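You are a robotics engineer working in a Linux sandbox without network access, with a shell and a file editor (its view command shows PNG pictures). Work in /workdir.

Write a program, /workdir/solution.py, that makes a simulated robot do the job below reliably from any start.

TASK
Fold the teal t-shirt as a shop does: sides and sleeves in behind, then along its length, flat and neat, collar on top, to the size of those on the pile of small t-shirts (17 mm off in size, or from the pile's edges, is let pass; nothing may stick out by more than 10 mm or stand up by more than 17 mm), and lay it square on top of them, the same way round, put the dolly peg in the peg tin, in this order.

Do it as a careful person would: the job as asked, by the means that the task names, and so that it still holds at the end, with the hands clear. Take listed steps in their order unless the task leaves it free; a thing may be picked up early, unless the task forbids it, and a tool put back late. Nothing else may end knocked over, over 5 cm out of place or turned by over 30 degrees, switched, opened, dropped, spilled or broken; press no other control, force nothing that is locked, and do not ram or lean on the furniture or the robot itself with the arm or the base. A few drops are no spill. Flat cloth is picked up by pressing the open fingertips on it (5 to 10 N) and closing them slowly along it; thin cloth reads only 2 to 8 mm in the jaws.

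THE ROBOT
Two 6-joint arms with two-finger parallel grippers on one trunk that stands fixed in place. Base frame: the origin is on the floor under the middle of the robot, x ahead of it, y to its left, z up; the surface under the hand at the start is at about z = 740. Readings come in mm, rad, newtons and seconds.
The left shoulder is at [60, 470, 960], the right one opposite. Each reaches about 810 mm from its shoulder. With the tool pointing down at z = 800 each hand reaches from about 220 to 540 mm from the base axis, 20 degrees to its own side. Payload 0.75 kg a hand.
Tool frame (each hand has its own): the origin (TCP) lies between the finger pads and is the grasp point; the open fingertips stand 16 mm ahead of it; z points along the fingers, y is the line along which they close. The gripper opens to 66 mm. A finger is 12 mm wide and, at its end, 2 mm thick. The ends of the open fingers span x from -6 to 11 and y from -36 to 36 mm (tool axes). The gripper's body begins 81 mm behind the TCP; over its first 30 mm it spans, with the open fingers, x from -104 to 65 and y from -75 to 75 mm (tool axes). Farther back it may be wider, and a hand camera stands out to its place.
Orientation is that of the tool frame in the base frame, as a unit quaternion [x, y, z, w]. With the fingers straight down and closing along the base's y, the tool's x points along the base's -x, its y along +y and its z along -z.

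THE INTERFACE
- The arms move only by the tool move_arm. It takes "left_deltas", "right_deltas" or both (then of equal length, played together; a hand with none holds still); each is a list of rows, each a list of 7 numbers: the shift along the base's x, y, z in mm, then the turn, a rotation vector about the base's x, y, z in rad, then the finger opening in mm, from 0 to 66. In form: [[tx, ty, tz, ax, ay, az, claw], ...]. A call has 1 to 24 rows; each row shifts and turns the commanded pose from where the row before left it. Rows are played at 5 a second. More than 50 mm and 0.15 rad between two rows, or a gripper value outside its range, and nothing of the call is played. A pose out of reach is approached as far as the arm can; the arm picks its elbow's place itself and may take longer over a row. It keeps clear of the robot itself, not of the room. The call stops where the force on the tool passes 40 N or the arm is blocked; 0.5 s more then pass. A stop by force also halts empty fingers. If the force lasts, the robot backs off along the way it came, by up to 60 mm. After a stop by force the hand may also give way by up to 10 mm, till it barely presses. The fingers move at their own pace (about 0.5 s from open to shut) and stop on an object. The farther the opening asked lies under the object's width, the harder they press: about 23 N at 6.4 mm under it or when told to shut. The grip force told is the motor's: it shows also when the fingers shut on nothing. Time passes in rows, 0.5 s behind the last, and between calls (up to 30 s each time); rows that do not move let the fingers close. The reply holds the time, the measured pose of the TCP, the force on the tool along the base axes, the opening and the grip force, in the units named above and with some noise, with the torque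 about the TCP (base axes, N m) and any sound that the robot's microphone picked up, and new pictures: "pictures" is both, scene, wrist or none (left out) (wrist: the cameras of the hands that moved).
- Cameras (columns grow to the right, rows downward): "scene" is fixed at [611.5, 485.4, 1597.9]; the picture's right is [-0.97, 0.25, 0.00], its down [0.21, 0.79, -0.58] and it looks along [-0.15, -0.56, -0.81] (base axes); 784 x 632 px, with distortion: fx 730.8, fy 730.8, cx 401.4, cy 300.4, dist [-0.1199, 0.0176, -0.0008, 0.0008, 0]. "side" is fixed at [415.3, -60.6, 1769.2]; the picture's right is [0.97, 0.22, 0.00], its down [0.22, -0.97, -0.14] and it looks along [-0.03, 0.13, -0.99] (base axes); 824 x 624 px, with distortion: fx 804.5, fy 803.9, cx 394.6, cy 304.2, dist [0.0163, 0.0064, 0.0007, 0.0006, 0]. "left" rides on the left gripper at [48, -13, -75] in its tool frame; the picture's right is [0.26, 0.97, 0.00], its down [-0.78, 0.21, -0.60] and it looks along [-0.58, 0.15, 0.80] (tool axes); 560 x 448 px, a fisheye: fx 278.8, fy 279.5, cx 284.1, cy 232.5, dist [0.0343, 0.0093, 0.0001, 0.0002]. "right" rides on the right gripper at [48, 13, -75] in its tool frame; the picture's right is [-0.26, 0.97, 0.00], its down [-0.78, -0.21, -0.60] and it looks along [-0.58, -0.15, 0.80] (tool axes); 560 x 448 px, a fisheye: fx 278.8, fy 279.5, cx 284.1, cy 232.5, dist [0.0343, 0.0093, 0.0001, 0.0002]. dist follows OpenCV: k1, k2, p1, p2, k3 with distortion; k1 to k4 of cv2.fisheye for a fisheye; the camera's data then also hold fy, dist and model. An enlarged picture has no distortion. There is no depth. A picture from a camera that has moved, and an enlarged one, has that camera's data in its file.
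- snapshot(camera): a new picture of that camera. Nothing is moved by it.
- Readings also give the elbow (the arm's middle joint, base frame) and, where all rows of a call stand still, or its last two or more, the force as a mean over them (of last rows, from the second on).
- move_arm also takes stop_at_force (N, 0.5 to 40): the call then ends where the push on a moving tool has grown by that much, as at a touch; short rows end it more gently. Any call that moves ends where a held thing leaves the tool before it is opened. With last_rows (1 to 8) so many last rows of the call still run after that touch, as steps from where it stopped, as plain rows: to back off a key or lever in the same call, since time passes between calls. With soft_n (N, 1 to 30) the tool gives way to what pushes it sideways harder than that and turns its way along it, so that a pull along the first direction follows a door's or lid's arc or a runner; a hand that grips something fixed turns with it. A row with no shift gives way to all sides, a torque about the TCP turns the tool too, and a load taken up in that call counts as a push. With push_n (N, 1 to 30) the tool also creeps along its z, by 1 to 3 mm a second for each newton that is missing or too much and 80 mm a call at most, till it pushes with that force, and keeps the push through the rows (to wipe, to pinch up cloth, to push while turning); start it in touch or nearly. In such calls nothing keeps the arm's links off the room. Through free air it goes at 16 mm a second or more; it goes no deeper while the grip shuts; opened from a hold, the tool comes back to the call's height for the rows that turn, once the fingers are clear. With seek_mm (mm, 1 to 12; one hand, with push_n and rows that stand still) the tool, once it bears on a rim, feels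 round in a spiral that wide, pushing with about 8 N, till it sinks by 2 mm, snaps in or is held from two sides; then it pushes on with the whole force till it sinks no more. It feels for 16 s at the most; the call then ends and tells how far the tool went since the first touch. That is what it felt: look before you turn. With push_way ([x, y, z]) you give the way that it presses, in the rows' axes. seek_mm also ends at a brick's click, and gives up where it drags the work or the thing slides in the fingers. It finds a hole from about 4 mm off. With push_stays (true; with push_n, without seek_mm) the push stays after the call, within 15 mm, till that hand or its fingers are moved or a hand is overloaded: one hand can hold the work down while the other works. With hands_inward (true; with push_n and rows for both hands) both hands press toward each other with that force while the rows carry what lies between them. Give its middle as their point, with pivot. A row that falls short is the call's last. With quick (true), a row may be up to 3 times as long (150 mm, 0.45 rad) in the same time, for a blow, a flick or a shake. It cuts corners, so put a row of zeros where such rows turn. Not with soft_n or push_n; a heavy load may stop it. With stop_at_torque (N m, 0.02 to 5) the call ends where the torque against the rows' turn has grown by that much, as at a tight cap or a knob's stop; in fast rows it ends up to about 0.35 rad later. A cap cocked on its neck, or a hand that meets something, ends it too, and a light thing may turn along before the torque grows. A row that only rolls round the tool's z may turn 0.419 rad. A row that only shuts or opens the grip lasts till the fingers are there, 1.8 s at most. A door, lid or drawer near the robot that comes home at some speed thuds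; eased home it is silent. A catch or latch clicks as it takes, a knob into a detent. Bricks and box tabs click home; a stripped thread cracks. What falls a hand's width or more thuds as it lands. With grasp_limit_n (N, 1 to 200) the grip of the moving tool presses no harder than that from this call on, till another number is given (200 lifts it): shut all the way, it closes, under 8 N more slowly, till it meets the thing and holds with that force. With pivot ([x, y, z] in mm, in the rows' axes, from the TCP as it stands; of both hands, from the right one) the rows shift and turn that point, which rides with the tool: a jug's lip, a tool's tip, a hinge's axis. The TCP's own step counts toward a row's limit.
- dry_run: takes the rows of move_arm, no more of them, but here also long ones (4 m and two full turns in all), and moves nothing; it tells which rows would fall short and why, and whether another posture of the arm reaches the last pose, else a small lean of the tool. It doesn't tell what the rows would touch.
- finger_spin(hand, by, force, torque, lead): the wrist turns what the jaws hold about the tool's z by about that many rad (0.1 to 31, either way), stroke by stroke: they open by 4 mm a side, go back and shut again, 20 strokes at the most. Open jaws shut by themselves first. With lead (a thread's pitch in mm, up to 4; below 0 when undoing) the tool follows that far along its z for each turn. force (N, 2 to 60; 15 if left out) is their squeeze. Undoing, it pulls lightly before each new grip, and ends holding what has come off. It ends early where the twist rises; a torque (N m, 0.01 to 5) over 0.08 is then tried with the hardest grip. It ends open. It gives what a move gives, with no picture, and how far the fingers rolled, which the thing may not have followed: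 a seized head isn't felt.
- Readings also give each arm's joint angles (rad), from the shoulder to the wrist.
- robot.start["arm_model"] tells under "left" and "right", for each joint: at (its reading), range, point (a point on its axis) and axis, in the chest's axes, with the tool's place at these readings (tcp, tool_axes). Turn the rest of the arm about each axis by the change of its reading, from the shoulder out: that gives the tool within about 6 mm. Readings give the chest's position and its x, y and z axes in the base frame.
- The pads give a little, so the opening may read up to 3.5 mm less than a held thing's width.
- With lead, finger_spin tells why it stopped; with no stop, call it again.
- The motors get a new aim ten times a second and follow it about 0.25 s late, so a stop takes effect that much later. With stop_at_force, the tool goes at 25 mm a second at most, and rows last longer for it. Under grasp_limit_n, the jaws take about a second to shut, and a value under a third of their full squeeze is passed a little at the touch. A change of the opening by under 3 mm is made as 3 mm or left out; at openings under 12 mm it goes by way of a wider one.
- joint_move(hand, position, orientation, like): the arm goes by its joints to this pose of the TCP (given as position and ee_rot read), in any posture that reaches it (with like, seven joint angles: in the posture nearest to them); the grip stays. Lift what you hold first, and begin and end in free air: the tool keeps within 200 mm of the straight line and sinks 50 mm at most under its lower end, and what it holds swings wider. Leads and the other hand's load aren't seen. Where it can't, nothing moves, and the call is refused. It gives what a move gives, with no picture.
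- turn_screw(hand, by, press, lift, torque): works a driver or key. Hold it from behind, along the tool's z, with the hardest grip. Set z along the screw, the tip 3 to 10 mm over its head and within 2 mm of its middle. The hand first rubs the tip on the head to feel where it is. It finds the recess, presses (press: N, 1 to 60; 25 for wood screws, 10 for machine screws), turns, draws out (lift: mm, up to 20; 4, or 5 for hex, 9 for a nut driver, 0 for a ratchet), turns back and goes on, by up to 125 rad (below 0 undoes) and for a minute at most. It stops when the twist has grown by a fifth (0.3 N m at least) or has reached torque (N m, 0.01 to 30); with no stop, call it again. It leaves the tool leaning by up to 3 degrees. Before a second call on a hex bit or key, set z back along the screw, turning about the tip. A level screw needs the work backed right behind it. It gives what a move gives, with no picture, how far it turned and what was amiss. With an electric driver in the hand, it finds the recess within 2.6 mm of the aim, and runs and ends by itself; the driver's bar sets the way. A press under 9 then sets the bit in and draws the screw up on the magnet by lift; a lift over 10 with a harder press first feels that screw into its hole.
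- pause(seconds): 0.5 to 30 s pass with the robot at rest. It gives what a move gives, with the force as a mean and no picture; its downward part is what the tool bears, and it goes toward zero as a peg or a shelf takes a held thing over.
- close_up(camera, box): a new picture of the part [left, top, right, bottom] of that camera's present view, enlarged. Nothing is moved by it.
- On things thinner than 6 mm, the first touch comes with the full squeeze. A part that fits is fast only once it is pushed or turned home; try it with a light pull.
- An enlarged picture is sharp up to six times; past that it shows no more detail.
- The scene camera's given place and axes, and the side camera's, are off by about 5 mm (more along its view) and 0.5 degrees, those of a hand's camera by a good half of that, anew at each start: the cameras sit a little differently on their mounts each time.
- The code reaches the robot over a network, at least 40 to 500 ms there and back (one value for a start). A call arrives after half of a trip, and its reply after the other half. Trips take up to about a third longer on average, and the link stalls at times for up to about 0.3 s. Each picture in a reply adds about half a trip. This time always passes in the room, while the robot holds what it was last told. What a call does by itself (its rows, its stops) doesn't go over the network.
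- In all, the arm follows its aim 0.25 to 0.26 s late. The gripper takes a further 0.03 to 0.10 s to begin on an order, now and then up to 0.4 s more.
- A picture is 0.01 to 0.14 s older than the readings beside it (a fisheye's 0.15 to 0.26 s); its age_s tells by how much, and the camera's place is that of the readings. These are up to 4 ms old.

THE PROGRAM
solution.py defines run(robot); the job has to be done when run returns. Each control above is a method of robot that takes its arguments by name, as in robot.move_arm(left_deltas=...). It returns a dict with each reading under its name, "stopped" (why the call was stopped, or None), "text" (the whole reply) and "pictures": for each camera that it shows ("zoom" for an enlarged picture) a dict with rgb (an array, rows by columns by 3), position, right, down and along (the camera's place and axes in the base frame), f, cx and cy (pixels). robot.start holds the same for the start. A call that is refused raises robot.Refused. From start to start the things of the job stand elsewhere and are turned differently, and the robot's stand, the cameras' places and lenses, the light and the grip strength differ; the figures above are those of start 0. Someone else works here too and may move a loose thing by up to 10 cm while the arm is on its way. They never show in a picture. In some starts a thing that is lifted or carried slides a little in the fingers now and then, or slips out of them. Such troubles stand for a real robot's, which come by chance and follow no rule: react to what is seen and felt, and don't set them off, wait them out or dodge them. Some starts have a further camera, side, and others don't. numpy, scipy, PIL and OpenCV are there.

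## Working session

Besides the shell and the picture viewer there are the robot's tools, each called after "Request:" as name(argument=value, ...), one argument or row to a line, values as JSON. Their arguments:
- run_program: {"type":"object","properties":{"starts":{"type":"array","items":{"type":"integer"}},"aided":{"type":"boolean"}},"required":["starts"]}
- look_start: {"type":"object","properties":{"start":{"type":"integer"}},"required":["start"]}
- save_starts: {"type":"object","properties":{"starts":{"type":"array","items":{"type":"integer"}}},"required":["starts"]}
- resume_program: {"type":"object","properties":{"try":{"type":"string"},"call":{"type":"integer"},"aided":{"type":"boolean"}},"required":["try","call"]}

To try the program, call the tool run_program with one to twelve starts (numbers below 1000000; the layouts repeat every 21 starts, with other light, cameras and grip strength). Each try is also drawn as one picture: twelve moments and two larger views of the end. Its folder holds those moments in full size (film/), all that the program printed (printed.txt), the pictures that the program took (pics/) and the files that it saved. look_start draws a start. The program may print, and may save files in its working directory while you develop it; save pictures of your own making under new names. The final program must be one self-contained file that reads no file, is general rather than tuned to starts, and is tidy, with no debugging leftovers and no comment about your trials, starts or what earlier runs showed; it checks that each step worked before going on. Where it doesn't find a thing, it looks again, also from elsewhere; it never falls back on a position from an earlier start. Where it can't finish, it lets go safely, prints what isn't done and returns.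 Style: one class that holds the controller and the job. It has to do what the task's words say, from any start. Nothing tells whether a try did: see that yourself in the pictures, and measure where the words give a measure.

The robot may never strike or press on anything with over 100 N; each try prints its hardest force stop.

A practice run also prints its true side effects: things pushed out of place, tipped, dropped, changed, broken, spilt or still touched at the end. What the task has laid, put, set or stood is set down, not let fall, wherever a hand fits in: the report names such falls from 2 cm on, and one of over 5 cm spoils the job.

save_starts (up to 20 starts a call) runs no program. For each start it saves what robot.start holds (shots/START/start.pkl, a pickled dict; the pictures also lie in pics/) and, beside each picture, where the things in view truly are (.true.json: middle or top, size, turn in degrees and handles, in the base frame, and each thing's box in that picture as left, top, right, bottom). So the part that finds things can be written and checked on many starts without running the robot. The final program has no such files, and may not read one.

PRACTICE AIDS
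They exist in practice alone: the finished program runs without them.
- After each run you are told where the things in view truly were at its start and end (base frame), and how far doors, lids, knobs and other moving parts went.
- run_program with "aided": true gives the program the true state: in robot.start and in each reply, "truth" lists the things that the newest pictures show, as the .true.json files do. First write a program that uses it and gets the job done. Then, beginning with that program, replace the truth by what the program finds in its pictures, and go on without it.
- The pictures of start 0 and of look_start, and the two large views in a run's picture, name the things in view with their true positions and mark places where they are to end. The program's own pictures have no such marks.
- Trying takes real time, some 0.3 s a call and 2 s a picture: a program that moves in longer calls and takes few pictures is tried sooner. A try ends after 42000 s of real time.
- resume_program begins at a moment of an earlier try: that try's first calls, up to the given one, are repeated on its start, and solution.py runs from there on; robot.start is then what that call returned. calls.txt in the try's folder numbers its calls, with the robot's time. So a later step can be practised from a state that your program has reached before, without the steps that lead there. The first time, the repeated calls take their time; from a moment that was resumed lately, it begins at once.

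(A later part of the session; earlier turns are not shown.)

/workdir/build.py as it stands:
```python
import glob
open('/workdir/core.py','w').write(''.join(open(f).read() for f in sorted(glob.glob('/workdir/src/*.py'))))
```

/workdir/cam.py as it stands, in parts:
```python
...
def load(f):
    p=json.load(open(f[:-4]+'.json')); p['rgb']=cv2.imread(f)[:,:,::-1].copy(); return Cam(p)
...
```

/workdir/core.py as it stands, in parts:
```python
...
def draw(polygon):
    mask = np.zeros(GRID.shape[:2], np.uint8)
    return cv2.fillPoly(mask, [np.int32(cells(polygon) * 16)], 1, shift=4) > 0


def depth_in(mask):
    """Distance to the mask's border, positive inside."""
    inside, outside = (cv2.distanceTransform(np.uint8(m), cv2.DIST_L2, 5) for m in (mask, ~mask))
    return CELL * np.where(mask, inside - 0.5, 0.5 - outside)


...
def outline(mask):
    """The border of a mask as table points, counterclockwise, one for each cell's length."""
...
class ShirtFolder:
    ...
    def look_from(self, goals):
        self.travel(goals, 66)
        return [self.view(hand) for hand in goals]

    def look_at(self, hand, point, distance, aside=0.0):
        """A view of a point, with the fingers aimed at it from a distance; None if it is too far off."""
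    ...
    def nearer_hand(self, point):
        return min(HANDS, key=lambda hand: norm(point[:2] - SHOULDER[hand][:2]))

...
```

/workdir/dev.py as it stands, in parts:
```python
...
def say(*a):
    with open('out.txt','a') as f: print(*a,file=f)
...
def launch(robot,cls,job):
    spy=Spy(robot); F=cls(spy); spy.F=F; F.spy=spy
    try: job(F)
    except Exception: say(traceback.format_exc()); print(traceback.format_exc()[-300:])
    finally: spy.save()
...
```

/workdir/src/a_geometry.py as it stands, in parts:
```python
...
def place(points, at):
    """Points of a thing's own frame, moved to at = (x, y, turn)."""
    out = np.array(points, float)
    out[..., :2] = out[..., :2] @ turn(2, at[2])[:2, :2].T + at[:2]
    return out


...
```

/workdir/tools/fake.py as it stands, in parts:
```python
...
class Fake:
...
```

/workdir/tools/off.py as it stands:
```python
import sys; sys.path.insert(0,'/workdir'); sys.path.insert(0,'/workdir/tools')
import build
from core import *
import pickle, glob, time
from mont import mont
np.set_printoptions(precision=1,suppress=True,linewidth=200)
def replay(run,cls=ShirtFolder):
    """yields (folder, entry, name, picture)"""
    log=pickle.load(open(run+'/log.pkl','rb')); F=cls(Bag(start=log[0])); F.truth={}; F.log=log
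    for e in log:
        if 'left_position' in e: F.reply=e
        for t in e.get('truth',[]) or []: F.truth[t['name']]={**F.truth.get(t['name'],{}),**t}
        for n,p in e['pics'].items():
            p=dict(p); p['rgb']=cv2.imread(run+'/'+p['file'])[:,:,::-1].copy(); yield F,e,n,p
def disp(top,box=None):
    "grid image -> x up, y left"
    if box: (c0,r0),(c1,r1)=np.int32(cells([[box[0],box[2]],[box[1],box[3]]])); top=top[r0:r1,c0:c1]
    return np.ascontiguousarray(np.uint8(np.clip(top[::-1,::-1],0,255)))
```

```bash
cd /workdir && cat src/d_things.py
```

```text
    # ---- Looking

    @staticmethod
    def own(hand, pose):
        """A pose of the right hand, mirrored for the left."""
        return vec(*pose) * (vec(1, -1, 1, -1, 1, -1) if hand == "left" else 1)

    def route(self, goals, grip, height=TABLE + 130):
        """A plan that takes empty hands over the things to these poses, one after the other if they would meet."""
        plan = {}
        for hand, goal in goals.items():
            up, over = self.arms[hand].pose.copy(), goal.copy()
            up[2], over[2] = max(up[2], height), max(over[2], height)
            plan[hand] = [up, (over, grip), goal]
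        for first in (None, *HANDS):
            ways = {h: [self.between(h, plan[h][0], plan[h][1][0], np.clip(2 * t - (h != first), 0, 1) if first else t)
                        for t in np.linspace(0.1, 0.9, 9)] for h in plan}
            if len(plan) < 2 or min(clearance(dict(zip(ways, poses))) for poses in zip(*ways.values())) > 5:
                break
        if first:
            plan = {h: [p[0], p[1], None, p[2]] if h == first else [p[0], None, p[1], p[2]] for h, p in plan.items()}
        return plan

    def travel(self, goals, grip=None):
        """Take empty hands to these poses, and the other hand out of their way. Returns whether they got there."""
        goals = dict(goals)
        for hand in HANDS:
            if hand not in goals and (self.arms[hand].pose[1] * SIDE[hand] < 400 or self.arms[hand].pose[2] < 1000):
                goals[hand] = self.own(hand, REST)
        for _ in range(2):
            if not goals or self.move(self.route(goals, grip)):
                for hand in goals:
                    self.learn(hand)
                return True
            for hand in goals:
                self.retreat(hand)
        return False

    def retreat(self, hand):
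        """After a move that was cut short, bring an empty hand back to its rest by its joints."""
        if self.tip(hand)[2] < TABLE + 120:
            self.move({hand: [self.arms[hand].pose + raised(90)]})
        tcp, axes = tool_frame(self.own(hand, REST))
        with suppress(self.robot.Refused):
            self.reply = self.robot.joint_move(hand=hand, position=tcp.tolist(), like=self.robot.start[hand + "_joint angles"],
                                               orientation=Rotation.from_matrix(axes).as_quat().tolist())
            self.take_stock(hand, [self.own(hand, REST)])

    def look_from(self, goals):
        self.travel(goals, 66)
        return [self.view(hand) for hand in goals]

    def look_at(self, hand, point, distance, aside=0.0):
        """A view of a point, with the fingers aimed at it from a distance; None if it is too far off."""
        heading = outward(hand, point) + aside
        for tilt in np.arange(0.1, 1.0, 0.05):
            pose = vec(*(point + distance * vec(*(-np.sin(tilt) * way(heading)), np.cos(tilt))), heading, tilt, 0)
            if reachable(hand, pose, 0.6):
                return self.look_from({hand: pose})[0]
        return None

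    def survey(self):
        """Look the table over, calibrate, and find the table's edges and the things on it."""
        self.travel({}, 66)
        views = [self.view(name) for name in self.robot.start["pictures"] if name not in HANDS]
        for pose in (WIDE, ACROSS, OVER):
            views += self.look_from({hand: self.own(hand, pose) for hand in HANDS})
        self.calibrate(views)
        for hand, names in (("left", ("tin", "peg")), ("right", ("peg", "tin", "pile"))):
            for name in names:
                if name in self.things:
                    point = vec(*self.things[name][:2], THINGS[name].z)
                    views += [self.look_at(hand, point, *how) for how in CLOSE_LOOKS[name]]
        views = [view for view in views if view]
        self.calibrate(views)
        cloth = cloth_map(views[:8])
        if cloth is None:
            raise Unfinished("the teal t-shirt is not in sight")
        self.cloth = cloth
        self.room = table_room(views, self.keep_out() < 0)
        for name in THINGS:
            if name not in self.things:
                self.locate(name)

    def nearer_hand(self, point):
        return min(HANDS, key=lambda hand: norm(point[:2] - SHOULDER[hand][:2]))

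    def sight(self, name, views):
        """Take a thing's place from the views, if they show it. Returns whether they show all of it."""
        found = [s for view in views if view for s in sightings(view, name) if sample(self.room, s.at[None, :2])[0] > -20]
        if not found:
            return False
        best = max(found, key=lambda s: (s.whole, s.seen[1].mean()))
        at = best.at
        if best.whole:
            at = least_squares(lambda at: sighting_error(best, name, at), at, x_scale=(10, 10, 0.1)).x
        before = self.things.get(name, at)[2]
        self.things[name] = vec(*at[:2], before + wrap(at[2] - before, np.pi))
        return best.whole

    def locate(self, name, hand=None):
        """Look at a thing from close by; where it is not where it was, search the table for it."""
        distance, searches = CLOSE_LOOKS[name][-1][0], [OVER, WIDE, ACROSS]
        for attempt in range(12):
            before = self.things.get(name)
            if before is not None:
                point = vec(*before[:2], THINGS[name].z)
                eye = hand if hand and attempt < 6 else self.nearer_hand(point)
                view = self.look_at(eye, point, distance + 30 * (attempt // 3), (0, 0.6, -0.6)[attempt % 3])
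                if self.sight(name, [view]) and norm(self.things[name][:2] - before[:2]) < 35:
                    return self.things[name]
            if self.things.get(name) is before:
                self.sight(name, self.look_from({h: self.own(h, searches[attempt % 3]) for h in HANDS}))
        raise Unfinished(f"the {name} cannot be found")

    # ---- The tin and the peg

    def keep_out(self, without=None):
        """Distance of each cell from the other things on the table."""
        taken = self.cloth.mask.copy() if self.cloth else np.zeros(GRID.shape[:2], bool)
        for name, at in self.things.items():
            if name != without:
                taken |= draw(cv2.convexHull(np.float32(place(THINGS[name].skin, at)[:, :2]))[:, 0])
        return -depth_in(taken)

    def free_places(self, name, room, toward, pull):
        """Places (x, y, turn) where the thing stands on the table, best first: with most room, and near a point."""
        spots = GRID[::10, ::10].reshape(-1, 2)
        spots = spots[np.min([norm(spots - SHOULDER[hand][:2]) for hand in HANDS], axis=0) < 800]
        room, skin = np.minimum(room, self.keep_out(name) - 35), THINGS[name].skin[:16, :2]
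        places, scores = [], []
        for angle in np.arange(12) * np.pi / 12:
            points = spots[:, None] + place(skin, vec(0, 0, angle))
            stands = sample(self.room, points).min(1) > 10
            places.append(np.c_[spots, np.full(len(spots), angle)][stands])
            scores.append((np.minimum(sample(room, points).min(1), 60) - pull * norm(spots - toward))[stands])
        best = np.vstack(places)[np.argsort(-np.concatenate(scores))[:1500]]
        return [at + vec(0, 0, half) for at in best for half in (0, np.pi)]

    def carrying(self, name, start, goals, hands=HANDS):
        """How one hand can take the thing at start and set it down level at the first goal that allows it."""
        grasps = []
        for hand in hands:
            for x, y, z, along, penalty in GRASPS[name]:
                for heading, skew, tilt in product(along + vec(0, np.pi), (0, -0.25, 0.25), np.arange(0, 0.85, 0.1)):
                    grasp = Bag(hand=hand, tip=vec(x, y, TABLE + z), heading=heading, tilt=tilt)
                    grasp.take = holding(grasp, start, skew)
                    if grasp.take is not None:
                        grasp.cost = penalty + tilt + 3 * abs(skew) + 0.3 * abs(grasp.take[3] - outward(hand, grasp.take))
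                        grasps.append(grasp)
        grasps.sort(key=lambda grasp: grasp.cost)
        for goal in goals:
            for grasp in grasps:
                grasp.put, grasp.goal = holding(grasp, goal), goal
                if grasp.put is not None:
                    return grasp
        return None

    def carry(self, name, grasp, rise=0.0):
        """Take the thing and set it down rise above the table. Returns whether it was held all the way."""
        hand, (low, high) = grasp.hand, GRIPPED[name]
        take, put = (pose + raised(self.arms[hand].floor - TABLE - 2) for pose in (grasp.take, grasp.put))
        self.travel({hand: take + raised(45)}, 36)
        if not (self.move({hand: [take, (None, 0)]}, step=15) and low < self.gap(hand) < high):
            self.let_go(hand, take[2])
            return False
        self.homes.setdefault(name, self.things[name])
        held = unplace(place(THINGS[name].skin, self.things[name])[:, :2], take[[0, 1, 3]])
        swept = np.vstack([place(held, pose[[0, 1, 3]]) for pose in np.linspace(take, put, 25)[1:]])
        lift = raised(14 if sample(self.keep_out(name), swept).min() > 5 else 70 if rise else 110)
        if not (self.move({hand: [take + lift, put + lift]}, step=35) and self.gap(hand) > low):
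            self.things[name] = vec(*self.tip(hand)[:2], self.things[name][2] + self.arms[hand].pose[3] - take[3])
            self.let_go(hand, take[2] + rise)
            return False
        self.things[name] = grasp.goal
        self.let_go(hand, put[2] + rise)
        return True

    def let_go(self, hand, z):
        """Lower what the hand may still hold to the height z, open, and rise."""
        pose = self.arms[hand].pose.copy()
        if self.gap(hand) > 0.7:
            pose[2] = z
            self.move({hand: [pose]}, step=12)
        self.move({hand: [(None, min(self.gap(hand) + 13, 40)), pose + raised(65)]}, step=25)

    def bring(self, name, goals, rise=0.0):
        """One try at bringing the thing to one of the goals; if no hand can, to where both hands reach it."""
        at = self.locate(name)
        grasp = self.carrying(name, at, goals)
        if grasp is None:
            grasp, rise = self.carrying(name, at, self.free_places(name, self.room, vec(370, 0), 0.25)), 0.0
        if grasp is None:
            raise Unfinished(f"the {name} is out of reach")
        if grasp.hand != self.nearer_hand(at):
            grasp = self.carrying(name, self.locate(name, grasp.hand), [grasp.goal], [grasp.hand])
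        return grasp is not None and self.carry(name, grasp, rise)

    def clear_away(self, name):
        """Set the thing aside if it lies where the shirt is to be folded."""
        away = -depth_in(draw(place(WORK_AREA, self.bench)) | self.way_to_pile())
        goals = self.free_places(name, np.minimum(away, 2 * self.room), vec(560, 400), 0.06)
        goals = goals[:next((i for i, at in enumerate(goals) if self.carrying(name, at, [at])), 0) + 300]
        enough = min(0, sample(away, place(THINGS[name].skin, goals[-1])).min()) - 12
        for _ in range(7):
            if sample(away, place(THINGS[name].skin, self.things[name])).min() > enough:
                return
            self.bring(name, goals)
            self.locate(name)
        raise Unfinished(f"the {name} could not be set aside")

    def way_to_pile(self):
        """The cells over which the heap and the pile travel to the bench."""
        ends = np.vstack([self.cloth.outline, place(FOLDED * 1.3, self.things["pile"]), place(STRIP, self.bench)])
        return draw(cv2.convexHull(np.float32(ends))[:, 0])

    def put_tin_back(self):
        home = self.homes.get("tin")
        for _ in range(7):
            at = self.locate("tin")
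            if home is None or (norm(at[:2] - home[:2]) < 22 and abs(wrap(at[2] - home[2])) < 0.3):
                return
            self.bring("tin", [home + vec(0, 0, skew) for skew in (0, -0.2, 0.2)])
        raise Unfinished("the tin could not be put back")

    def peg_in_tin(self):
        """Whether the peg is seen on the tin's floor."""
        hand = self.nearer_hand(self.things["tin"])
        floor = draw(place(rounded_box(144, 94, 15, (0,)), self.locate("tin", hand)))
        view = self.view(hand)
        return (from_above(view, view.masks.peg & view.free, TABLE + 10)[floor] > 0.5).sum() * CELL ** 2 > 450

    def put_peg_in_tin(self):
        for _ in range(7):
            if self.peg_in_tin():
                return
            tin = self.things["tin"]
            self.bring("peg", [tin + vec(0, 0, skew + half) for skew in (0, -0.3, 0.3, -0.6, 0.6) for half in (0, np.pi)], 5)
        raise Unfinished("the peg is not in the tin")
```

```bash
cd /workdir && cat src/e_cloth.py
```

```text
    # ---- Handling cloth

    def look_at_shirt(self):
        """Map the shirt from above, from more places where some of its outline is hidden."""
        views = []
        for pose in (ACROSS, OVER, WIDE):
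            views += self.look_from({hand: self.own(hand, pose) for hand in HANDS})
            if pose is ACROSS:
                views += [self.view(name) for name in self.robot.start["pictures"] if name not in HANDS]
            cloth = cloth_map(views)
            if cloth and (cloth.hidden < 0.04 or pose is WIDE):
                self.cloth = cloth
                return cloth
        raise Unfinished("the teal t-shirt is not in sight")

    def bite(self, point, out, **how):
        """Where and how to pinch: a point of the outline and the bearing out of the cloth there."""
        return Bag(**{"point": point, "out": way(out), "closing": out, "depth": self.DEPTH, "opening": self.OPENING,
                      "level": 0.0, "thickness": 10.0, **how})

    def edge_bite(self, at, toward, within=(-np.inf, np.inf), **how):
        """A bite at the outline's farthest point toward an angle of a frame, within a stretch of the frame's x."""
        local = unplace(self.cloth.outline, at)
        reach = np.where((local[:, 0] > within[0]) & (local[:, 0] < within[1]), local @ way(toward), -np.inf)
        near = norm(local - local[reach.argmax()]) < 25
        return self.bite(self.cloth.outline[near & (reach > reach.max() - 2)].mean(0), at[2] + toward, **how)

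    def pinch_poses(self, bites):
        """The poses for bites, or None if one is out of reach."""
        likes, tips = {}, {}
        for hand, bite in bites.items():
            home = outward(hand, bite.point)
            likes[hand] = home + wrap(bite.closing + np.pi / 2 - home, np.pi), 0.1
            tips[hand] = vec(*(bite.point - bite.depth * bite.out), self.arms[hand].floor + bite.level)
        poses = poses_at(tips, likes)
        for pose in (poses or {}).values():
            pose[:2] += 3 * way(pose[3])
        return poses

    def edge_shift(self, view, bite):
        """How far the cloth's edge about a bite lies from the map's in a close view."""
        patch, z = bite.point + GRID[:56, :56] - GRID[28, 28], TABLE + bite.level + 0.6 * bite.thickness
        seen = from_above(view, view.free & (view.masks.teal | ~view.masks.dark), z, patch) > 0.99
        seen &= norm(patch - bite.point) < 50
        cloth = from_above(view, view.masks.teal, z, patch)[seen]
        shifts = [vec(*shift) for shift in product(np.arange(-16, 17, 2), repeat=2)]
        return min(shifts, key=lambda s: abs(sample(self.cloth.mask, patch[seen] - s) - cloth).sum() + 0.25 * s @ s)

    def pinch(self, bites):
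        """Press the open fingertips on the cloth and close them. Returns whether every hand holds cloth.

        Each bite then tells where the cloth lay that is now at the jaws (held), and that in the map (mapped).
        """
        poses = self.pinch_poses(bites)
        if poses is None or not self.travel({h: pose + raised(34 + bites[h].thickness) for h, pose in poses.items()}, 36):
            return False
        shifts = {hand: self.edge_shift(self.view(hand), bites[hand]) for hand in poses}
        for hand, pose in poses.items():
            pose[:2] += shifts[hand]
        self.move({h: [(pose + raised(12 + bites[h].thickness), bites[h].opening), pose - raised(4)]
                   for h, pose in poses.items()}, step=15)
        for _ in range(4):
            deeper = {}
            for hand in poses:
                reach = norm(self.tip(hand)[:2] - SHOULDER[hand][:2])
                push = self.reply[hand + "_wrist_force"][2] - 2000 / reach
                if push < 4.0 and self.arms[hand].pose[2] > TABLE + bites[hand].level - 22:
                    deeper[hand] = [self.arms[hand].pose - raised((8.5 - push) * reach ** 2 / 400e3)]
            if not deeper or not self.move(deeper):
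                break
        for hand, bite in bites.items():
            bite.held = self.tip(hand)[:2] - self.GATHER * bite.opening * bite.out
            bite.mapped = bite.held - shifts[hand]
        self.move({hand: [(None, 0)] for hand in poses})
        for hand, bite in bites.items():
            arm = self.arms[hand]
            arm.pinched = arm.pose[3:5].copy()
            if bite.thickness <= 10:
                arm.floor = min(self.tip(hand)[2], TABLE + 8, arm.floor + 3)
        return self.holds(poses)

    def holds(self, hands):
        return all(self.arms[hand].grip == 0 and self.gap(hand) > 0.8 for hand in hands)

    def lead(self, tracks, spin=0.0, step=45.0):
        """Lead held cloth along tracks (x, y, height over the table), turning the hands by spin on the way.

        Points out of reach are drawn in. Returns whether the cloth is still held at the end.
        """
        hands = list(tracks)
        last = np.array([self.arms[hand].pose for hand in hands])
        points = [last[:, :3]]
        for stop in zip(*tracks.values()):
            goal = np.array([point + vec(0, 0, self.arms[hand].floor) for hand, point in zip(hands, stop)])
            points += list(np.linspace(points[-1], goal, int(norm(goal - points[-1]).max() / (2 * step)) + 2)[1:])
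        stops = []
        for tips in points[1:]:
            for hand in hands:
                self.arms[hand].pinched[0] += spin / (len(points) - 1)
            likes = {hand: (self.arms[hand].pinched + pose[3:5]) / 2 for hand, pose in zip(hands, last)}
            for _ in range(40):
                poses = poses_at(dict(zip(hands, tips)), likes)
                if poses:
                    break
                tips = tips + [vec(*way(outward(hand, tip)), 0) * (-4 if tip[0] > 285 else 4) for hand, tip in zip(hands, tips)]
            else:
                return False
            last = np.array([poses[hand] for hand in hands])
            stops.append(last)
        for _ in range(3):
            arrived = self.move(dict(zip(hands, zip(*stops))), step)
            if arrived or not self.holds(hands):
                return arrived and self.holds(hands)
            passed = np.argmin([norm(stop[0, :3] - self.tip(hands[0])) for stop in stops])
            stops = stops[min(passed + 1, len(stops) - 1):]
        return False

    def release(self, strokes):
        """Open, and stroke each hand's pinch flat on the way out."""
        plan = {}
        for hand, stroke in strokes.items():
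            pose = self.arms[hand].pose
            shares = [s for s in (1, 0.6, 0.3) if reachable(hand, pose + s * vec(*stroke, 0, 0, 0, 0), 0.3)]
            out = pose + max(shares, default=0) * vec(*stroke, 0, 0, 0, 0)
            plan[hand] = [(None, self.PARTING), out, out + raised(50)]
        self.move(plan, step=25)

    def put_down(self):
        """After a slip or a miss, lay down on the bench what the hands still hold, and let go."""
        holding = [hand for hand in HANDS if self.holds([hand])]
        height = max([self.tip(hand)[2] - TABLE for hand in holding], default=0)
        if height > 150:
            for hand in set(HANDS) - set(holding):
                self.move({hand: [self.arms[hand].pose + raised(30), self.own(hand, REST)]})
            half = norm(self.tip("left") - self.tip("right")) / 2 - 10 if len(holding) == 2 else 0
            self.lead({hand: [place(vec(x, SIDE[hand] * half, z), self.bench) for x, z in ((300, HANG), (40, 60), (40, 14))]
                       for hand in holding})
        elif height > 35:
            self.lead({hand: [vec(*self.tip(hand)[:2], 25)] for hand in holding})
        shut = [hand for hand in HANDS if self.arms[hand].grip == 0]
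        if shut:
            self.release({hand: vec(0, 0) for hand in shut})

    # ---- Spreading the shirt

    def lay(self, bites, end, facing, travel):
        """Take the shirt by two points, let it hang, pull it taut, and lay it out toward the origin of the frame end.

        facing is then the bearing from the right hand to the left, and travel how far off the laying begins.
        """
        if not self.pinch(bites):
            return False
        left, right = bites["left"].held, bites["right"].held
        spin, half = wrap(facing - bearing(left - right)), max(norm(left - right) / 2 - 6, 85)
        hanging = place(vec(0.65 * travel, 0), end)

        def abreast(*stops):
            return {hand: [vec(*(place(vec(x, 0), end) + SIDE[hand] * half * way(facing)), z) for x, z in stops] for hand in HANDS}

        lift = {hand: [vec(*((left + right) / 2 * (1 - share) + hanging * share + SIDE[hand] * half * way(facing - spin * (1 - share))),
                           50 + share * (HANG - 50)) for share in np.linspace(0, 1, 6)] for hand in HANDS}
        if not self.lead(lift, spin):
            return False
        slack = 2 * half - norm(self.tip("left") - self.tip("right"))
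        while half < 225:
            half += 12
            if not self.lead(abreast((0.65 * travel, HANG))):
                return False
            apart = norm(self.tip("left") - self.tip("right"))
            if 2 * half - apart > min(slack, 4) + 10:
                half = (apart + min(slack, 4)) / 2 + self.TAUT
                break
        far = next((x for x in np.arange(travel, 0, -8) if poses_at(
            {hand: track[0] + vec(0, 0, TABLE + 4) for hand, track in abreast((x, HANG - 25)).items()},
            {hand: (0, 1.3) for hand in HANDS})), 0)
        if not self.lead(abreast((far - 25, HANG), (far, HANG - 35), (far - 15, 375), (45, 45)), step=self.LAY_STEP):
            return False
        half -= 4
        if not self.lead(abreast((12, self.LOW)), step=20):
            return False
        self.last_held = np.array([self.tip(hand)[:2] for hand in HANDS])
        self.release({hand: -self.STROKE * way(end[2]) for hand in HANDS})
        return True

    def drag(self, hand, bite, goal):
        """Pull the shirt over the table by one point."""
        if not (self.pinch({hand: bite}) and self.lead({hand: [vec(*bite.held, 22), vec(*goal, 22), vec(*goal, 10)]})):
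            return False
        self.release({hand: vec(0, 0)})
        return True

    def corner_bites(self, pair):
        """Bites at two corners for the left and the right hand; across the tips of a heap."""
        bites = {hand: self.bite(corner.point, bearing(corner.out)) for hand, corner in zip(HANDS, pair)}
        for bite in bites.values():
            if self.cloth.area < HEAP_AREA:
                bite.depth, bite.opening, bite.closing, bite.thickness = 24, 56, bite.closing + np.pi / 2, 20
        return bites

    def lay_by(self, pair, hem):
        """Lay the shirt out by two corners; first pull one of them nearer if its hand does not reach it."""
        for hand, other in (HANDS, HANDS[::-1]):
            bite = self.corner_bites(pair)[hand]
            if not self.pinch_poses({hand: bite}):
                toward = SHOULDER[hand][:2] - bite.point
                goal = bite.point + unit(toward) * max(norm(toward) - 655, 60)
                goal[0] = max(goal[0], self.bench[0] + 50)
                if not self.drag(other, bite, goal):
                    return False
                found = corners(self.look_at_shirt())
                pair = [min(found, key=lambda new: norm(new.point - old.point - (goal - bite.point) * (1 if h == hand else 0.35)))
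                        for h, old in zip(HANDS, pair)]
        end = self.bench + vec(0 if hem else max(0, 60 - sample(self.room, self.bench[None, :2])[0]), 0, 0)
        return self.lay(self.corner_bites(pair), end, np.pi / 2, 440 if hem else 390)

    def spread_once(self):
        """One step toward the shirt lying open: hang it by its hem if that is seen, else by another edge."""
        cloth = self.cloth

        def facing(pair):
            return bearing(pair[0].point - pair[1].point)

        def in_reach(pair):
            bites = self.corner_bites(pair).values()
            return all(any(self.pinch_poses({hand: bite}) for hand in HANDS) for bite in bites)

        found = edges(cloth)
        if cloth.area < HEAP_AREA:
            found.sort(key=lambda edge: -edge.length - 60 * sum(end.sharp for end in edge.ends))
        elif found and found[0].doubt < 2.3 and in_reach(found[0].ends):
            pair = found[0].ends[::-1] if len(cloth.duck) > DUCK_CELLS else found[0].ends
            if abs(wrap(facing(pair) - np.pi / 2)) < 1.75:
                return self.lay_by(pair, True)
            if self.pinch_poses(self.corner_bites(pair[::-1])):
                turned = 0.0 if abs(facing(pair[::-1])) < np.pi / 2 else np.pi
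                return self.lay(self.corner_bites(pair[::-1]), vec(self.bench[0] + 150, 0, np.pi / 2 - turned), turned, 210)
        else:
            found.sort(key=lambda edge: edge.doubt + 2 * sum(norm(self.last_held - end.point).min() < 60 for end in edge.ends))
        for edge in found[:10]:
            pair = edge.ends if facing(edge.ends) > 0 else edge.ends[::-1]
            if in_reach(pair) and edge.length > 170:
                return self.lay_by(pair, False)
        hand, point = min(product(HANDS, cloth.outline), key=lambda choice: norm(choice[1] - SHOULDER[choice[0]][:2]))
        bite = self.bite(point, bearing(point - cloth.centre), depth=22, opening=54)
        return self.drag(hand, bite, point + place(vec(150, 0), self.bench) - cloth.centre)

    def pull_sleeves(self, fit):
        """Pull both sleeves out at once."""
        top = fit.high[0]
        bites = {hand: self.edge_bite(fit.at, SIDE[hand] * 1.3, (top - 230, top - 80)) for hand in HANDS}
        if not self.pinch(bites):
            return False
        tracks = {}
        for hand, bite in bites.items():
            start = unplace(bite.held, fit.at)
            end = vec(max(start[0] + 8, min(start[0] + 45, top - 135)), SIDE[hand] * min(abs(start[1]) + 55, self.SPAN))
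            tracks[hand] = [place(vec(*stop), fit.at) for stop in ((*start, 30), (*end, 25), (*end, self.LOW))]
        if not self.lead(tracks, step=25):
            return False
        self.release({hand: self.STROKE * bite.out for hand, bite in bites.items()})
        return True

    def spread(self):
        """Get the shirt to lie flat on the bench, face down, its hem toward the robot. Returns its frame."""
        pulls = 0
        for _ in range(self.TRIES):
            cloth = self.look_at_shirt()
            fit = lie(cloth, SHIRT, self.bench)
            self.note("spread", fit)
            placed = norm(fit.at[:2] - self.bench[:2]) < 75 and abs(fit.at[2] - self.bench[2]) < 0.22
            nearly = placed and len(cloth.duck) <= DUCK_CELLS and fit.overlap > 0.77 and fit.high[0] - fit.low[0] > 365
            if nearly and (fit.overlap > 0.92 or pulls and fit.overlap > 0.86) and min(fit.high[1], -fit.low[1]) > 205:
                return fit.at
            pulls = pulls + 1 if nearly and pulls < 2 else 0
            if not (self.pull_sleeves(fit) if pulls else self.spread_once()):
                self.put_down()
        raise Unfinished("the t-shirt could not be spread out")
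```

```bash
cd /workdir && cat src/f_fold.py; cat tools/fake.py tools/t9.py; cat tools/ed.py; ls tools
```

```text
    # ---- Folding

    def fold_over(self, bites, crease, inward, landing):
        """Fold the cloth over by two bites, along the line through the point crease that is square to inward."""
        if not self.pinch(bites):
            return False
        tracks = {}
        for hand, bite in bites.items():
            radius = (crease - bite.mapped) @ inward
            tracks[hand] = [vec(*(bite.held + inward * radius * (1 - np.cos(a))),
                                self.ARCH * radius * np.sin(a) + landing[hand] * min(a / 1.5, 1))
                            for a in np.arange(1, 7) * np.pi / 6]
        if not self.lead(tracks, step=30):
            return False
        self.release({hand: self.STROKE * inward for hand in bites})
        return True

    def fold_side(self, at, hand, half_width, landing):
        """Fold the side and the sleeve at this hand over the back."""
        side, other = SIDE[hand], HANDS[hand == "left"]
        bites = {hand: self.edge_bite(at, side * 1.4, (180, 360)), other: self.edge_bite(at, side * 2.3, (-50, 60))}
        return self.fold_over(bites, place(vec(0, side * half_width), at), -side * way(at[2] + np.pi / 2),
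                              {hand: self.LOW + landing, other: self.LOW + 4})

    def fold_hem(self, fit):
        """Fold the hem up to just short of the collar's tips."""
        bites = {hand: self.edge_bite(fit.at, SIDE[hand] * 2.36, (-50, 60), depth=17, opening=44, thickness=18) for hand in HANDS}
        crease = place(vec((fit.low[0] + fit.high[0] - self.SHORT) / 2, 0), fit.at)
        return self.fold_over(bites, crease, way(fit.at[2]), {hand: self.LOW + 16 for hand in HANDS})

    def slide(self, at, goal):
        """Pull the folded shirt over the table to a place, by the corners of its fold."""
        bites = {hand: self.edge_bite(at, SIDE[hand] * 2.36, depth=15, opening=42, thickness=22) for hand in HANDS}
        if not self.pinch(bites):
            return False
        ends = {hand: place(unplace(bite.held, at), goal) for hand, bite in bites.items()}
        if not self.lead({h: [vec(*bites[h].held, 12), vec(*ends[h], 12)] for h in HANDS}, goal[2] - at[2], 30):
            return False
        self.release({hand: -self.STROKE * way(goal[2]) for hand in HANDS})
        return True

    def checked(self, done, shape, at):
        """After a step, how the shirt lies against the shape that it should have now."""
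        if not done:
            self.put_down()
        fit = lie(self.look_at_shirt(), shape, at)
        self.note("fold", fit)
        return fit

    def fold(self, at):
        """Fold the spread shirt and bring it near. Returns how it lies then, or None if a fold went wrong."""
        for hand, shape, landing in (("left", HALF_DONE, 6), ("right", STRIP, 14)):
            for _ in range(3):
                fit = self.checked(self.fold_side(at, hand, HALF_FOLDED + self.EXTRA, landing), shape, at)
                if max(fit.low[1] * SIDE[hand], fit.high[1] * SIDE[hand]) < 190:
                    break
            if fit.overlap < 0.75:
                return None
            at = fit.at
        folded = vec(*place(vec(fit.high[0] - 110, 0), at), at[2])
        strip = fit
        for _ in range(3):
            fit = self.checked(self.fold_hem(strip), FOLDED, folded)
            if fit.high[0] - fit.low[0] < 370:
                break
        goal = self.bench + vec(165, 80, 0)
        for _ in range(3):
            if fit.overlap < 0.65:
                return None
            if norm(fit.at[:2] - goal[:2]) < 55:
                return fit
            done = self.slide(fit.at, goal)
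            fit = self.checked(done, FOLDED, goal if done else fit.at)
        return None

    # ---- The pile

    def look_at_pile(self):
        """The pile's place, its x toward the collars: the end with the darker neckline."""
        at = self.locate("pile", "right")
        view, z = self.view("right"), PILE_TOP + (6 if self.loaded else -9)
        depth = depth_in(ndimage.binary_fill_holes(largest(from_above(view, view.masks.pile, z) > 0.5)))
        shade = from_above(view, view.masks.val, z)
        fits = [settle(depth, border(FOLDED), at + vec(0, 0, half)) for half in ((0,) if self.loaded else (0, np.pi))]
        self.things["pile"] = max(fits, key=lambda at: np.mean(
            sample(shade, place(NECKLINE - vec(18, 0), at)) - sample(shade, place(NECKLINE, at))))
        return self.things["pile"]

    def push(self, push, length):
        at, hand, poses = self.things["pile"][None], push.hand, []
        for done, back in [(0, 28), *((done, 0) for done in np.arange(0, length + 1, 20)), (length, 20)]:
            end = pushed(at, push, done)
            tip = vec(*pushing_tips(end, push, back)[0], self.arms[hand].floor + 4)
            pose = push_pose(hand, tip, end[0, 2] + push.face, self.loaded, 0.3)
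            poses += [] if pose is None else [pose]
        if poses and self.travel({hand: poses[0] + raised(105)}, 56):
            if self.move({hand: poses}, step=self.PUSH_STEP):
                self.things["pile"] = end[0]
            self.move({hand: [self.arms[hand].pose + raised(110)]})

    def push_pile(self, miss, there):
        """Push the pile toward the least miss, looking at it after each push, till it is there."""
        for _ in range(12):
            at = self.look_at_pile()
            self.note("pile", at)
            self.homes.setdefault("pile", at)
            if there(at):
                return True
            plan = plan_pushes(at, self.keep_out("pile"), self.room, miss, self.loaded)
            if not plan:
                break
            self.push(*plan[0])
        return False

    def fetch_pile(self):
        """Bring the pile to where both hands can lay the shirt on it."""
        if not self.push_pile(lambda places: 25 * laying_miss(places, 18) + 1.5 * norm(places[:, :2] - vec(395, -170)),
                              lambda at: laying_miss(at[None])[0] == 0):
            raise Unfinished("the pile could not be brought within reach of both hands")

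    def put_pile_back(self):
        home = self.homes["pile"]

        def off(places):
            return norm(places[..., :2] - home[:2]), abs(wrap(places[..., 2] - home[2]))

        def miss(places):
            return 14 * np.maximum(off(places)[0] - 8, 0) + 1400 * np.maximum(off(places)[1] - 0.08, 0)

        self.push_pile(miss, lambda at: np.all(np.less(off(at), (22, 0.2))))
        if not np.all(np.less(off(self.things["pile"]), (45, 0.45))):
            raise Unfinished("the pile could not be put back")

    def put_on_pile(self, fit):
        """Take the folded shirt by its shoulders and hem, let it hang, and lay it on the pile, front up."""
        pile = self.things["pile"]
        bites = {hand: self.edge_bite(fit.at, SIDE[hand] * 0.85, depth=self.BITE, opening=2 * self.BITE + 10, thickness=28)
                 for hand in HANDS}
        if not self.pinch(bites):
            return False
        middle, rest = (fit.low + fit.high) / 2, PILE_TOP - TABLE
        held = {hand: unplace(bite.held, fit.at) for hand, bite in bites.items()}
        drop = np.mean([point[0] for point in held.values()]) - fit.low[0]
        if not self.lead({hand: [place(vec(x - back, y, z), fit.at) for back, z in ((0, 35), (0.6 * drop, 0.8 * drop), (0.6 * drop, drop + rest + 45))]
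                          for hand, (x, y) in held.items()}, step=35):
            return False
        tracks = {}
        for hand, point in held.items():
            x, y = (point - middle) * vec(1, -1)
            tracks[hand] = [place(vec(x - back, y, rest + z), pile) for back, z in (
                (drop + self.BEYOND, drop + 45), (drop + self.BEYOND, drop - 5), (30, 36), (0, self.ON_PILE))]
        if not self.lead({hand: track[:1] for hand, track in tracks.items()}, wrap(pile[2] - fit.at[2] - np.pi), 35):
            return False
        self.peek()
        if not self.lead({hand: track[1:] for hand, track in tracks.items()}, step=22):
            return False
        self.peek()
        self.release({hand: self.LAST_STROKE * way(pile[2]) for hand in HANDS})
        return True

    def look_on_pile(self):
        """Map the shirt where it lies on the pile."""
        point = vec(*self.things["pile"][:2], PILE_TOP)
        views = [self.look_at("right", point, 340, aside) for aside in (0, 0.8, -0.8)]
        self.cloth = cloth_map([view for view in views if view], PILE_TOP + 10)
        return self.cloth

    # ---- The job

    def choose_bench(self):
        """The place for the hem: between the arms, as near as the table and the trunk allow."""
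        self.bench = next(at for at in (vec(x, 0, 0) for x in np.arange(268, 800, 4))
                          if sample(self.room, place([(0, 150), (0, -150)], at)).min() > 10)

"""dry test of a job against a fake robot that follows its commands and replays pictures"""
from off import *
import dev,os
class Fake:
    class Refused(Exception): pass
    def __init__(s,start): 
        s.start=start; s.state={k:v for k,v in start.items() if k!='pictures'}; s.t=0
        s.cmd={h:[vec(*start[h+'_position']),Rotation.from_quat(start[h+'_ee_rot']).as_matrix()] for h in HANDS}
    def move_arm(s,**kw):
        for h in HANDS:
            R=kw.get(h+'_deltas')
            if R is None: continue
            assert 1<=len(R)<=24
            for r in R:
                assert norm(r[:3])<=50 and norm(r[3:6])<=.15 and 0<=r[6]<=66,r
                s.cmd[h]=[s.cmd[h][0]+r[:3],Rotation.from_rotvec(r[3:6]).as_matrix()@s.cmd[h][1]]
            q=arm_joints(h,*s.cmd[h]); p,A=arm_chain(h,q-joint_lag(h,q,np.zeros(6)))[:2]
            s.state.update({h+'_position':list(p),h+'_ee_rot':list(Rotation.from_matrix(A).as_quat()),h+'_finger_gap':max(R[-1][6],3),h+'_wrist_force':[0,0,12]}); n=len(R)
        s.t+=n*.2+.5; s.state.update(time_s=round(s.t,1),stopped=None,text='')
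        return dict(s.state)
    def snapshot(s,camera): return {'pictures':{camera:s.start['pictures'][camera]}}
from fake import *
import solution
S_=pickle.load(open('view/states.pkl','rb')); byname={c.name:c for c in S_}
os.makedirs('/tmp/fk',exist_ok=True); st=pickle.load(open('shots/0/start.pkl','rb')); os.chdir('/tmp/fk'); open('out.txt','w')
def job(F):
    F.bench=vec(290,0,0); F.edge_shift=lambda v,p:vec(0,0)
    for n in (S_[0].name,'008:33:16'):
        F.cloth=c=byname[n]; t=time.time(); dev.say(n,c.area,F.spread_once(c),time.time()-t); F.travel({h:F.own(h,BENCH) for h in HANDS})
    F.cloth=c=byname['008:33:24']; at=F.frame(c,shirt_fit(c)[0].at); dev.say(at)
    for f in(lambda:F.pull_sleeves(c,at),lambda:F.fold_side(c,at,'left',0),lambda:F.fold_side(c,at,'right',1)):
        t=time.time(); dev.say(f(),time.time()-t); F.travel({h:F.own(h,BENCH) for h in HANDS})
    m=draw(place(mirrored([(0,0),(0,93),(380,93),(410,40),(410,0)]),at)); F.cloth=c=Bag(mask=m,outline=outline(m))
    t=time.time(); dev.say(F.fold_hem(c,at),time.time()-t)
    m=draw(place(mirrored([(180,0),(180,93),(380,93),(410,40),(410,0)]),at)); F.cloth=c=Bag(mask=m,outline=outline(m))
    t=time.time(); dev.say(F.put_on_pile(c,at,vec(530,-600,.3)),time.time()-t); F.put_down()
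dev.launch(Fake(st),solution.X,job)
def sub(f,a,b):
    s=open(f).read(); assert a in s,(f,a[:80]); open(f,'w').write(s.replace(a,b))
def between(f,a,b,new):
    s=open(f).read(); i=s.index(a); j=s.index(b,i) if b else len(s); open(f,'w').write(s[:i]+new+s[j:])
G='/workdir/src/a_geometry.py'; V='/workdir/src/b_vision.py'; S='/workdir/src/b_wshirt.py'; C='/workdir/src/c_control.py'; D='/workdir/src/d_things.py'; E='/workdir/src/e_cloth.py'; F='/workdir/src/f_fold.py'
cal1.py
cal2.py
cal3.py
ed.py
fake.py
fmask.py
fric.py
fric2.py
fric3.py
lookopt.py
maps.py
mont.py
off.py
seq.py
t1.py
t10.py
t11.py
t2.py
t3.py
t4.py
t5.py
t6.py
t7.py
t8.py
t9.py
```

```bash
cd /workdir && python build.py && cat t17.py tools/off.py tools/maps.py tools/mont.py && ls runs | tail -30 && python -c "
from dev import *
L=pickle.load(open('layouts.pkl','rb')); print(type(L), len(L)); k=list(L)[0] if isinstance(L,dict) else 0; print(type(L[k])); print(vars(L[k]).keys() if not isinstance(L[k],dict) else L[k].keys())
P=pickle.load(open('piles.pkl','rb')); print(type(P),len(P)); print(type(P[0]) if isinstance(P,list) else list(P)[:3])
"; cat t13.py; ls shots
```

```text
import sys; sys.path.insert(0,'tools')
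from off import *
L=pickle.load(open('layouts.pkl','rb')); st=pickle.load(open('shots/0/start.pkl','rb')); ims=[]
t=time.time(); push_reach(True); push_reach(False); print(time.time()-t)
ks=[int(a) for a in sys.argv[1:]] or list(L)
for k in ks:
    s=L[k]; F=ShirtFolder(Bag(start=st)); F.room=s.room; F.things=dict(s.things); F.cloth=s.cloth
    F.bench=vec(next(x for x in range(272,400,4) if sample(F.room,np.array([[x,150.],[x,-150]])).min()>12),0,0) if k!=13 else vec(300,0,0)
    F.locate=lambda n,h=None:F.things[n]
    def carry(n,g,r=0): F.homes.setdefault(n,F.things[n]); F.things[n]=g.goal; return True
    F.carry=carry
    for n in('tin','peg'): F.clear_away(n)
    F.cloth=Bag(mask=draw(place(FOLDED,vec(F.bench[0]+160,80,0))))
    im=np.full((*GRID.shape[:2],3),90,np.uint8); im[s.room>0]=235; im[F.cloth.mask]=(140,140,0)
    for n,c in(('tin',(0,0,200)),('peg',(0,160,220)),('pile',(0,120,255))):
        im[draw(cv2.convexHull(np.float32(place(THINGS[n].skin,F.things[n])[:,:2]))[:,0])]=c
    home=at=F.things['pile']; out=f'{k} '
    for leg,miss,col in(('out',lambda p:25*laying_miss(p,15),(255,0,0)),('back',lambda p:12*np.maximum(norm(p[:,:2]-home[:2])-8,0)+1200*np.maximum(abs(wrap(p[:,2]-home[2]))-.08,0),(0,150,0))):
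        t=time.time(); plan=plan_pushes(at,F.keep_out('pile'),F.room,miss,leg=='back'); out+=f'| {leg} {time.time()-t:.0f}s '
        for p,l in plan:
            h,f,c=p.hand,p.face,p.curve; line=np.array([pushed(at[None],p,x)[0] for x in np.linspace(0,l,10)]); at=line[-1]; out+=f"{h[0]}{np.sign(f):.0f}/{np.degrees(c*l):.0f}/{l:.0f}{'t'*(p.axle<50)} "
            cv2.polylines(im,[np.int32(cells(line))],False,col,3)
        out+=f'-> {at[:2].round()} {np.degrees(wrap(at[2]-(home[2] if leg=="back" else 0))):.0f} miss {miss(at[None])[0]:.0f} '
        cv2.polylines(im,[np.int32(cells(place(FOLDED,at)))],True,col,2); F.cloth=None
    print(out,flush=True); im=disp(im); cv2.putText(im,str(k),(10,50),0,1.6,(0,0,255),3); ims.append(im)
cv2.imwrite('a.png',mont(ims,4,470))
import sys; sys.path.insert(0,'/workdir'); sys.path.insert(0,'/workdir/tools')
import build
from core import *
import pickle, glob, time
from mont import mont
np.set_printoptions(precision=1,suppress=True,linewidth=200)
def replay(run,cls=ShirtFolder):
    """yields (folder, entry, name, picture)"""
    log=pickle.load(open(run+'/log.pkl','rb')); F=cls(Bag(start=log[0])); F.truth={}; F.log=log
    for e in log:
        if 'left_position' in e: F.reply=e
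        for t in e.get('truth',[]) or []: F.truth[t['name']]={**F.truth.get(t['name'],{}),**t}
        for n,p in e['pics'].items():
            p=dict(p); p['rgb']=cv2.imread(run+'/'+p['file'])[:,:,::-1].copy(); yield F,e,n,p
def disp(top,box=None):
    "grid image -> x up, y left"
    if box: (c0,r0),(c1,r1)=np.int32(cells([[box[0],box[2]],[box[1],box[3]]])); top=top[r0:r1,c0:c1]
    return np.ascontiguousarray(np.uint8(np.clip(top[::-1,::-1],0,255)))
from off import *
# maps.py out cols width runs...
out,cols,w=sys.argv[1],int(sys.argv[2]),int(sys.argv[3]); ims=[]
lo,hi=(int(os.environ.get(k,d)) for k,d in(('LO',0),('HI',99))) if (os:=__import__('os')) else 0
for r in sys.argv[4:]:
    row=[]
    for f in sorted(glob.glob(r+'/m[0-9]*.pkl'))[lo:hi]:
        c=pickle.load(open(f,'rb')); im=c.top[:,:,::-1].copy()
        if os.environ.get('OUT'): cv2.polylines(im,[np.int32(cells(c.outline))],True,(0,0,255),1)
        y=c.centre[1] if abs(c.centre[1])>120 else 0; y=np.clip(y,-650,300)
        im=disp(im,(210,810,y-300,y+300)); im=cv2.resize(im,(w,w),interpolation=cv2.INTER_CUBIC)
        cv2.putText(im,f"{r.split('start')[-1]}:{c.n} {c.tag} {c.area/1000:.0f}k z{c.truth.get('top_z',740)-740:.0f}",(3,14),0,.45,(0,0,200),1); row.append(im)
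    ims+=row+[np.zeros((w,w,3),np.uint8)]*(-len(row)%cols)
cv2.imwrite(out,mont(ims,cols,w))
import sys,cv2,numpy as np
def mont(ims,cols,w,labels=None):
    h=int(w*ims[0].shape[0]/ims[0].shape[1])
    rows=(len(ims)+cols-1)//cols
    M=np.zeros((rows*h,cols*w,3),np.uint8)
    for i,im in enumerate(ims):
        s=min(w/im.shape[1],h/im.shape[0])
        t=cv2.resize(im,(int(im.shape[1]*s),int(im.shape[0]*s)),interpolation=cv2.INTER_AREA)
        if labels: cv2.putText(t,str(labels[i]),(4,16),0,0.55,(0,0,255),2)
        M[i//cols*h:i//cols*h+t.shape[0],i%cols*w:i%cols*w+t.shape[1]]=t
    return M
if __name__=='__main__':
    out,cols,w=sys.argv[1],int(sys.argv[2]),int(sys.argv[3])
    fs=sys.argv[4:]
    cv2.imwrite(out,mont([cv2.imread(f) for f in fs],cols,w,[f.split('/')[-1][:-4] for f in fs]))
012_start0
012_start1
012_start13
012_start2
012_start3
012_start5
013_start0
013_start1
013_start11
013_start12
013_start2
013_start3
013_start4
013_start5
013_start6
013_start7
013_start8
013_start9
014_start10
014_start11
014_start12
014_start13
014_start14
014_start15
014_start16
014_start17
014_start18
014_start19
014_start20
014_start9
<class 'dict'> 21
<class 'types.SimpleNamespace'>
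dict_keys(['room', 'things', 'cloth', 'truth'])
<class 'list'> 72
<class 'types.SimpleNamespace'>
import sys; sys.path.insert(0,'tools')
from off import *
data=pickle.load(open('piles.pkl','rb'))
F2=mirrored([(97,0),(101,32),(108,50),(90,89),(-10,89),(-100,84),(-106,76),(-108,0)])
def settle(depth,polygon,at):
    border=along_border(polygon,6)
    return least_squares(lambda at: sample(depth,place(border,at)),at,loss='soft_l1',f_scale=2,x_scale=(1,1,.01),diff_step=None).x
g=np.stack(np.meshgrid(np.arange(130,-130,-1.),np.arange(130,-130,-1.),indexing='ij'),-1)
M=0;B=0;errs=[]
for d in data:
    v=d.view; v.masks=colour_masks(v.rgb,d.white)
    z=PILE_TOP-9
    m=largest(from_above(v,v.masks.pile,z)>.5); at=settle(depth_in(ndimage.binary_fill_holes(m)),F2,d.truth[0]+vec(4,4,.05))
    errs.append(at-d.truth[0]); M=M+from_above(v,v.masks.pile,z,place(g,at)); b=from_above(v,v.masks.val,z,place(g,at)); B=B+b/np.median(b[100:200,80:180])
errs=np.array(errs); errs[:,2]=np.degrees(errs[:,2]); print(errs.mean(0),errs.std(0),abs(errs).max(0))
M/=len(data);B/=len(data)
im=np.dstack([np.uint8(np.clip((B-.7)*600,0,255))]*3); im=cv2.resize(im,None,fx=3,fy=3)
c=max(cv2.findContours(np.uint8(cv2.resize(M,None,fx=3,fy=3)>.5),0,1)[0],key=len); cv2.polylines(im,[c],True,(0,0,255),1)
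cv2.polylines(im,[np.int32((130-F2[:,::-1])*3)],True,(255,0,0),1)
arc=np.array([(100-56*np.cos(a),54*np.sin(a)) for a in np.linspace(-1.2,1.2,13)])
for p in arc: cv2.circle(im,np.int32((130-p[::-1])*3).tolist(),3,(0,255,0),-1)
cv2.imwrite('a.png',im)
0
1
10
11
12
13
14
15
16
17
18
19
2
20
21
22
23
24
25
3
4
5
6
7
8
9
```

```bash
cd /workdir && cat > tools/dry.py <<'EOF'
from fake import *
import solution
L=pickle.load(open('layouts.pkl','rb')); st=pickle.load(open('shots/0/start.pkl','rb'))
def cloth_of(poly):
    m=draw(poly); return Bag(mask=m,area=m.sum()*4,centre=GRID[m].mean(0),outline=outline(m),depth=depth_in(m),duck=np.zeros((0,2)),hidden=0,views=[])
ks=[int(a) for a in sys.argv[1:]] or list(L)
os.makedirs('/tmp/fk',exist_ok=True); os.chdir('/tmp/fk'); open('out.txt','w')
class Y(solution.X):
    def survey(s): s.room=s.L.room; s.things=dict(s.L.things); s.cloth=s.w=s.L.cloth; s.w.depth=depth_in(s.w.mask)
    def locate(s,n,h=None): s.look_at(h or s.nearer_hand(s.things[n]),vec(*s.things[n][:2],TABLE),230); return s.things[n]
    def view(s,n,p=None): return None
    def note(s,t,f): dev.say('NOTE',t,f)
    def edge_shift(s,v,b): return vec(0,0)
    def look_at_shirt(s): s.look_from({h:s.own(h,ACROSS) for h in HANDS}); s.cloth=s.w; return s.w
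    def look_at_pile(s): return s.locate('pile','right')
    def look_on_pile(s): return cloth_of(place(FOLDED,s.things['pile']))
    def gap(s,h): return 12 if s.name=='peg' and s.arms[h].grip==0 else super().gap(h)
    name=None
    def carry(s,n,g,r=0):
        s.name=n; ok=super().carry(n,g,r); s.name=None; s.inn=r>0; return ok
    inn=False
    def peg_in_tin(s): return s.inn
    def rec(s,n,ok,w=None):
        s.line.append(f"{n}{'' if ok else ' FAIL'}@{s.robot.t:.0f}")
        if w is not None: s.w=cloth_of(w)
        return ok
    def drag(s,h,b,g): return s.rec('drag',super().drag(h,b,g),s.w.outline+(g-b.point)*.9)
    def lay(s,b,e,f,t):
        s.k+=1; ok=super().lay(b,e,f,t)
        return s.rec('lay',ok,place(SHIRT*vec(1,.97),s.bench+(vec(60,30,.7) if s.k==1 else vec(8,5,.02))))
    def pull_sleeves(s,f): return s.rec('pull',super().pull_sleeves(f))
    def fold_side(s,at,h,*a): return s.rec('side',super().fold_side(at,h,*a),place(HALF_DONE if h=='left' else STRIP,at))
    def fold_hem(s,f): return s.rec('hem',super().fold_hem(f),place(FOLDED+vec(320,0),f.at))
    def slide(s,at,g): return s.rec('slide',super().slide(at,g),place(FOLDED,g))
    def put_on_pile(s,f): return s.rec('onpile',super().put_on_pile(f))
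    def push(s,p,l): super().push(p,l); s.rec('push',True)
for k in ks:
    def job(F):
        F.L=L[k]; F.line=[]; F.k=0; t=time.time(); dev.say('LAYOUT',k)
        try: solution.job(F)
        finally: print(k,f'{time.time()-t:.0f}s',' '.join(F.line),'end',round(F.robot.t),flush=True)
    dev.launch(Fake(st),Y,job)
EOF
timeout 550 python tools/dry.py 0 1 2 3 2>&1 | cut -c1-420
```

```text
      ~~~^^^
  File "/workdir/tools/dry.py", line 41, in job
    finally: print(k,f'{time.time()-t:.0f}s',' '.join(F.line),'end',round(F.robot.t),flush=True)
                                                                    ~~~~~^^^^^^^^^^^
TypeError: type function doesn't define __round__ method

      ~~~^^^
  File "/workdir/tools/dry.py", line 41, in job
    finally: print(k,f'{time.time()-t:.0f}s',' '.join(F.line),'end',round(F.robot.t),flush=True)
                                                                    ~~~~~^^^^^^^^^^^
TypeError: type function doesn't define __round__ method

      ~~~^^^
  File "/workdir/tools/dry.py", line 41, in job
    finally: print(k,f'{time.time()-t:.0f}s',' '.join(F.line),'end',round(F.robot.t),flush=True)
                                                                    ~~~~~^^^^^^^^^^^
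TypeError: type function doesn't define __round__ method

      ~~~^^^
  File "/workdir/tools/dry.py", line 41, in job
    finally: print(k,f'{time.time()-t:.0f}s',' '.join(F.line),'end',round(F.robot.t),flush=True)
                                                                    ~~~~~^^^^^^^^^^^
TypeError: type function doesn't define __round__ method
```

```bash
cd /workdir && sed -i 's/s\.robot\.t:/s.robot.r.t:/; s/F\.robot\.t)/F.robot.r.t)/' tools/dry.py && timeout 550 python tools/dry.py 0 1 2 3 2>&1 | cut -c1-420
```

```text
0 11s lay@61 lay@98 side@119 side@137 hem@172 slide@187 push@210 push@229 onpile@258 push@268 push@285 push@303 push@314 end 394
b
    F.put_pile_back(); F.put_tin_back(); F.put_peg_in_tin(); F.travel({}); print('done')
                                         ~~~~~~~~~~~~~~~~^^
  File "/workdir/core.py", line 1010, in put_peg_in_tin
    raise Unfinished("the peg is not in the tin")
core.Unfinished: the peg is not in the tin

done
1 10s drag@49 lay@88 lay@125 side@147 side@164 hem@189 slide@206 push@229 push@248 push@260 onpile@285 push@303 push@323 push@334 end 368
done
2 10s drag@48 lay@87 lay@125 side@147 side@163 hem@198 slide@214 push@239 push@257 push@270 onpile@294 push@315 push@332 push@344 end 379
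done
3 19s drag@70 lay@106 lay@144 side@166 side@183 hem@218 slide@233 push@257 push@271 push@289 onpile@317 push@327 push@345 push@365 push@381 end 420
```

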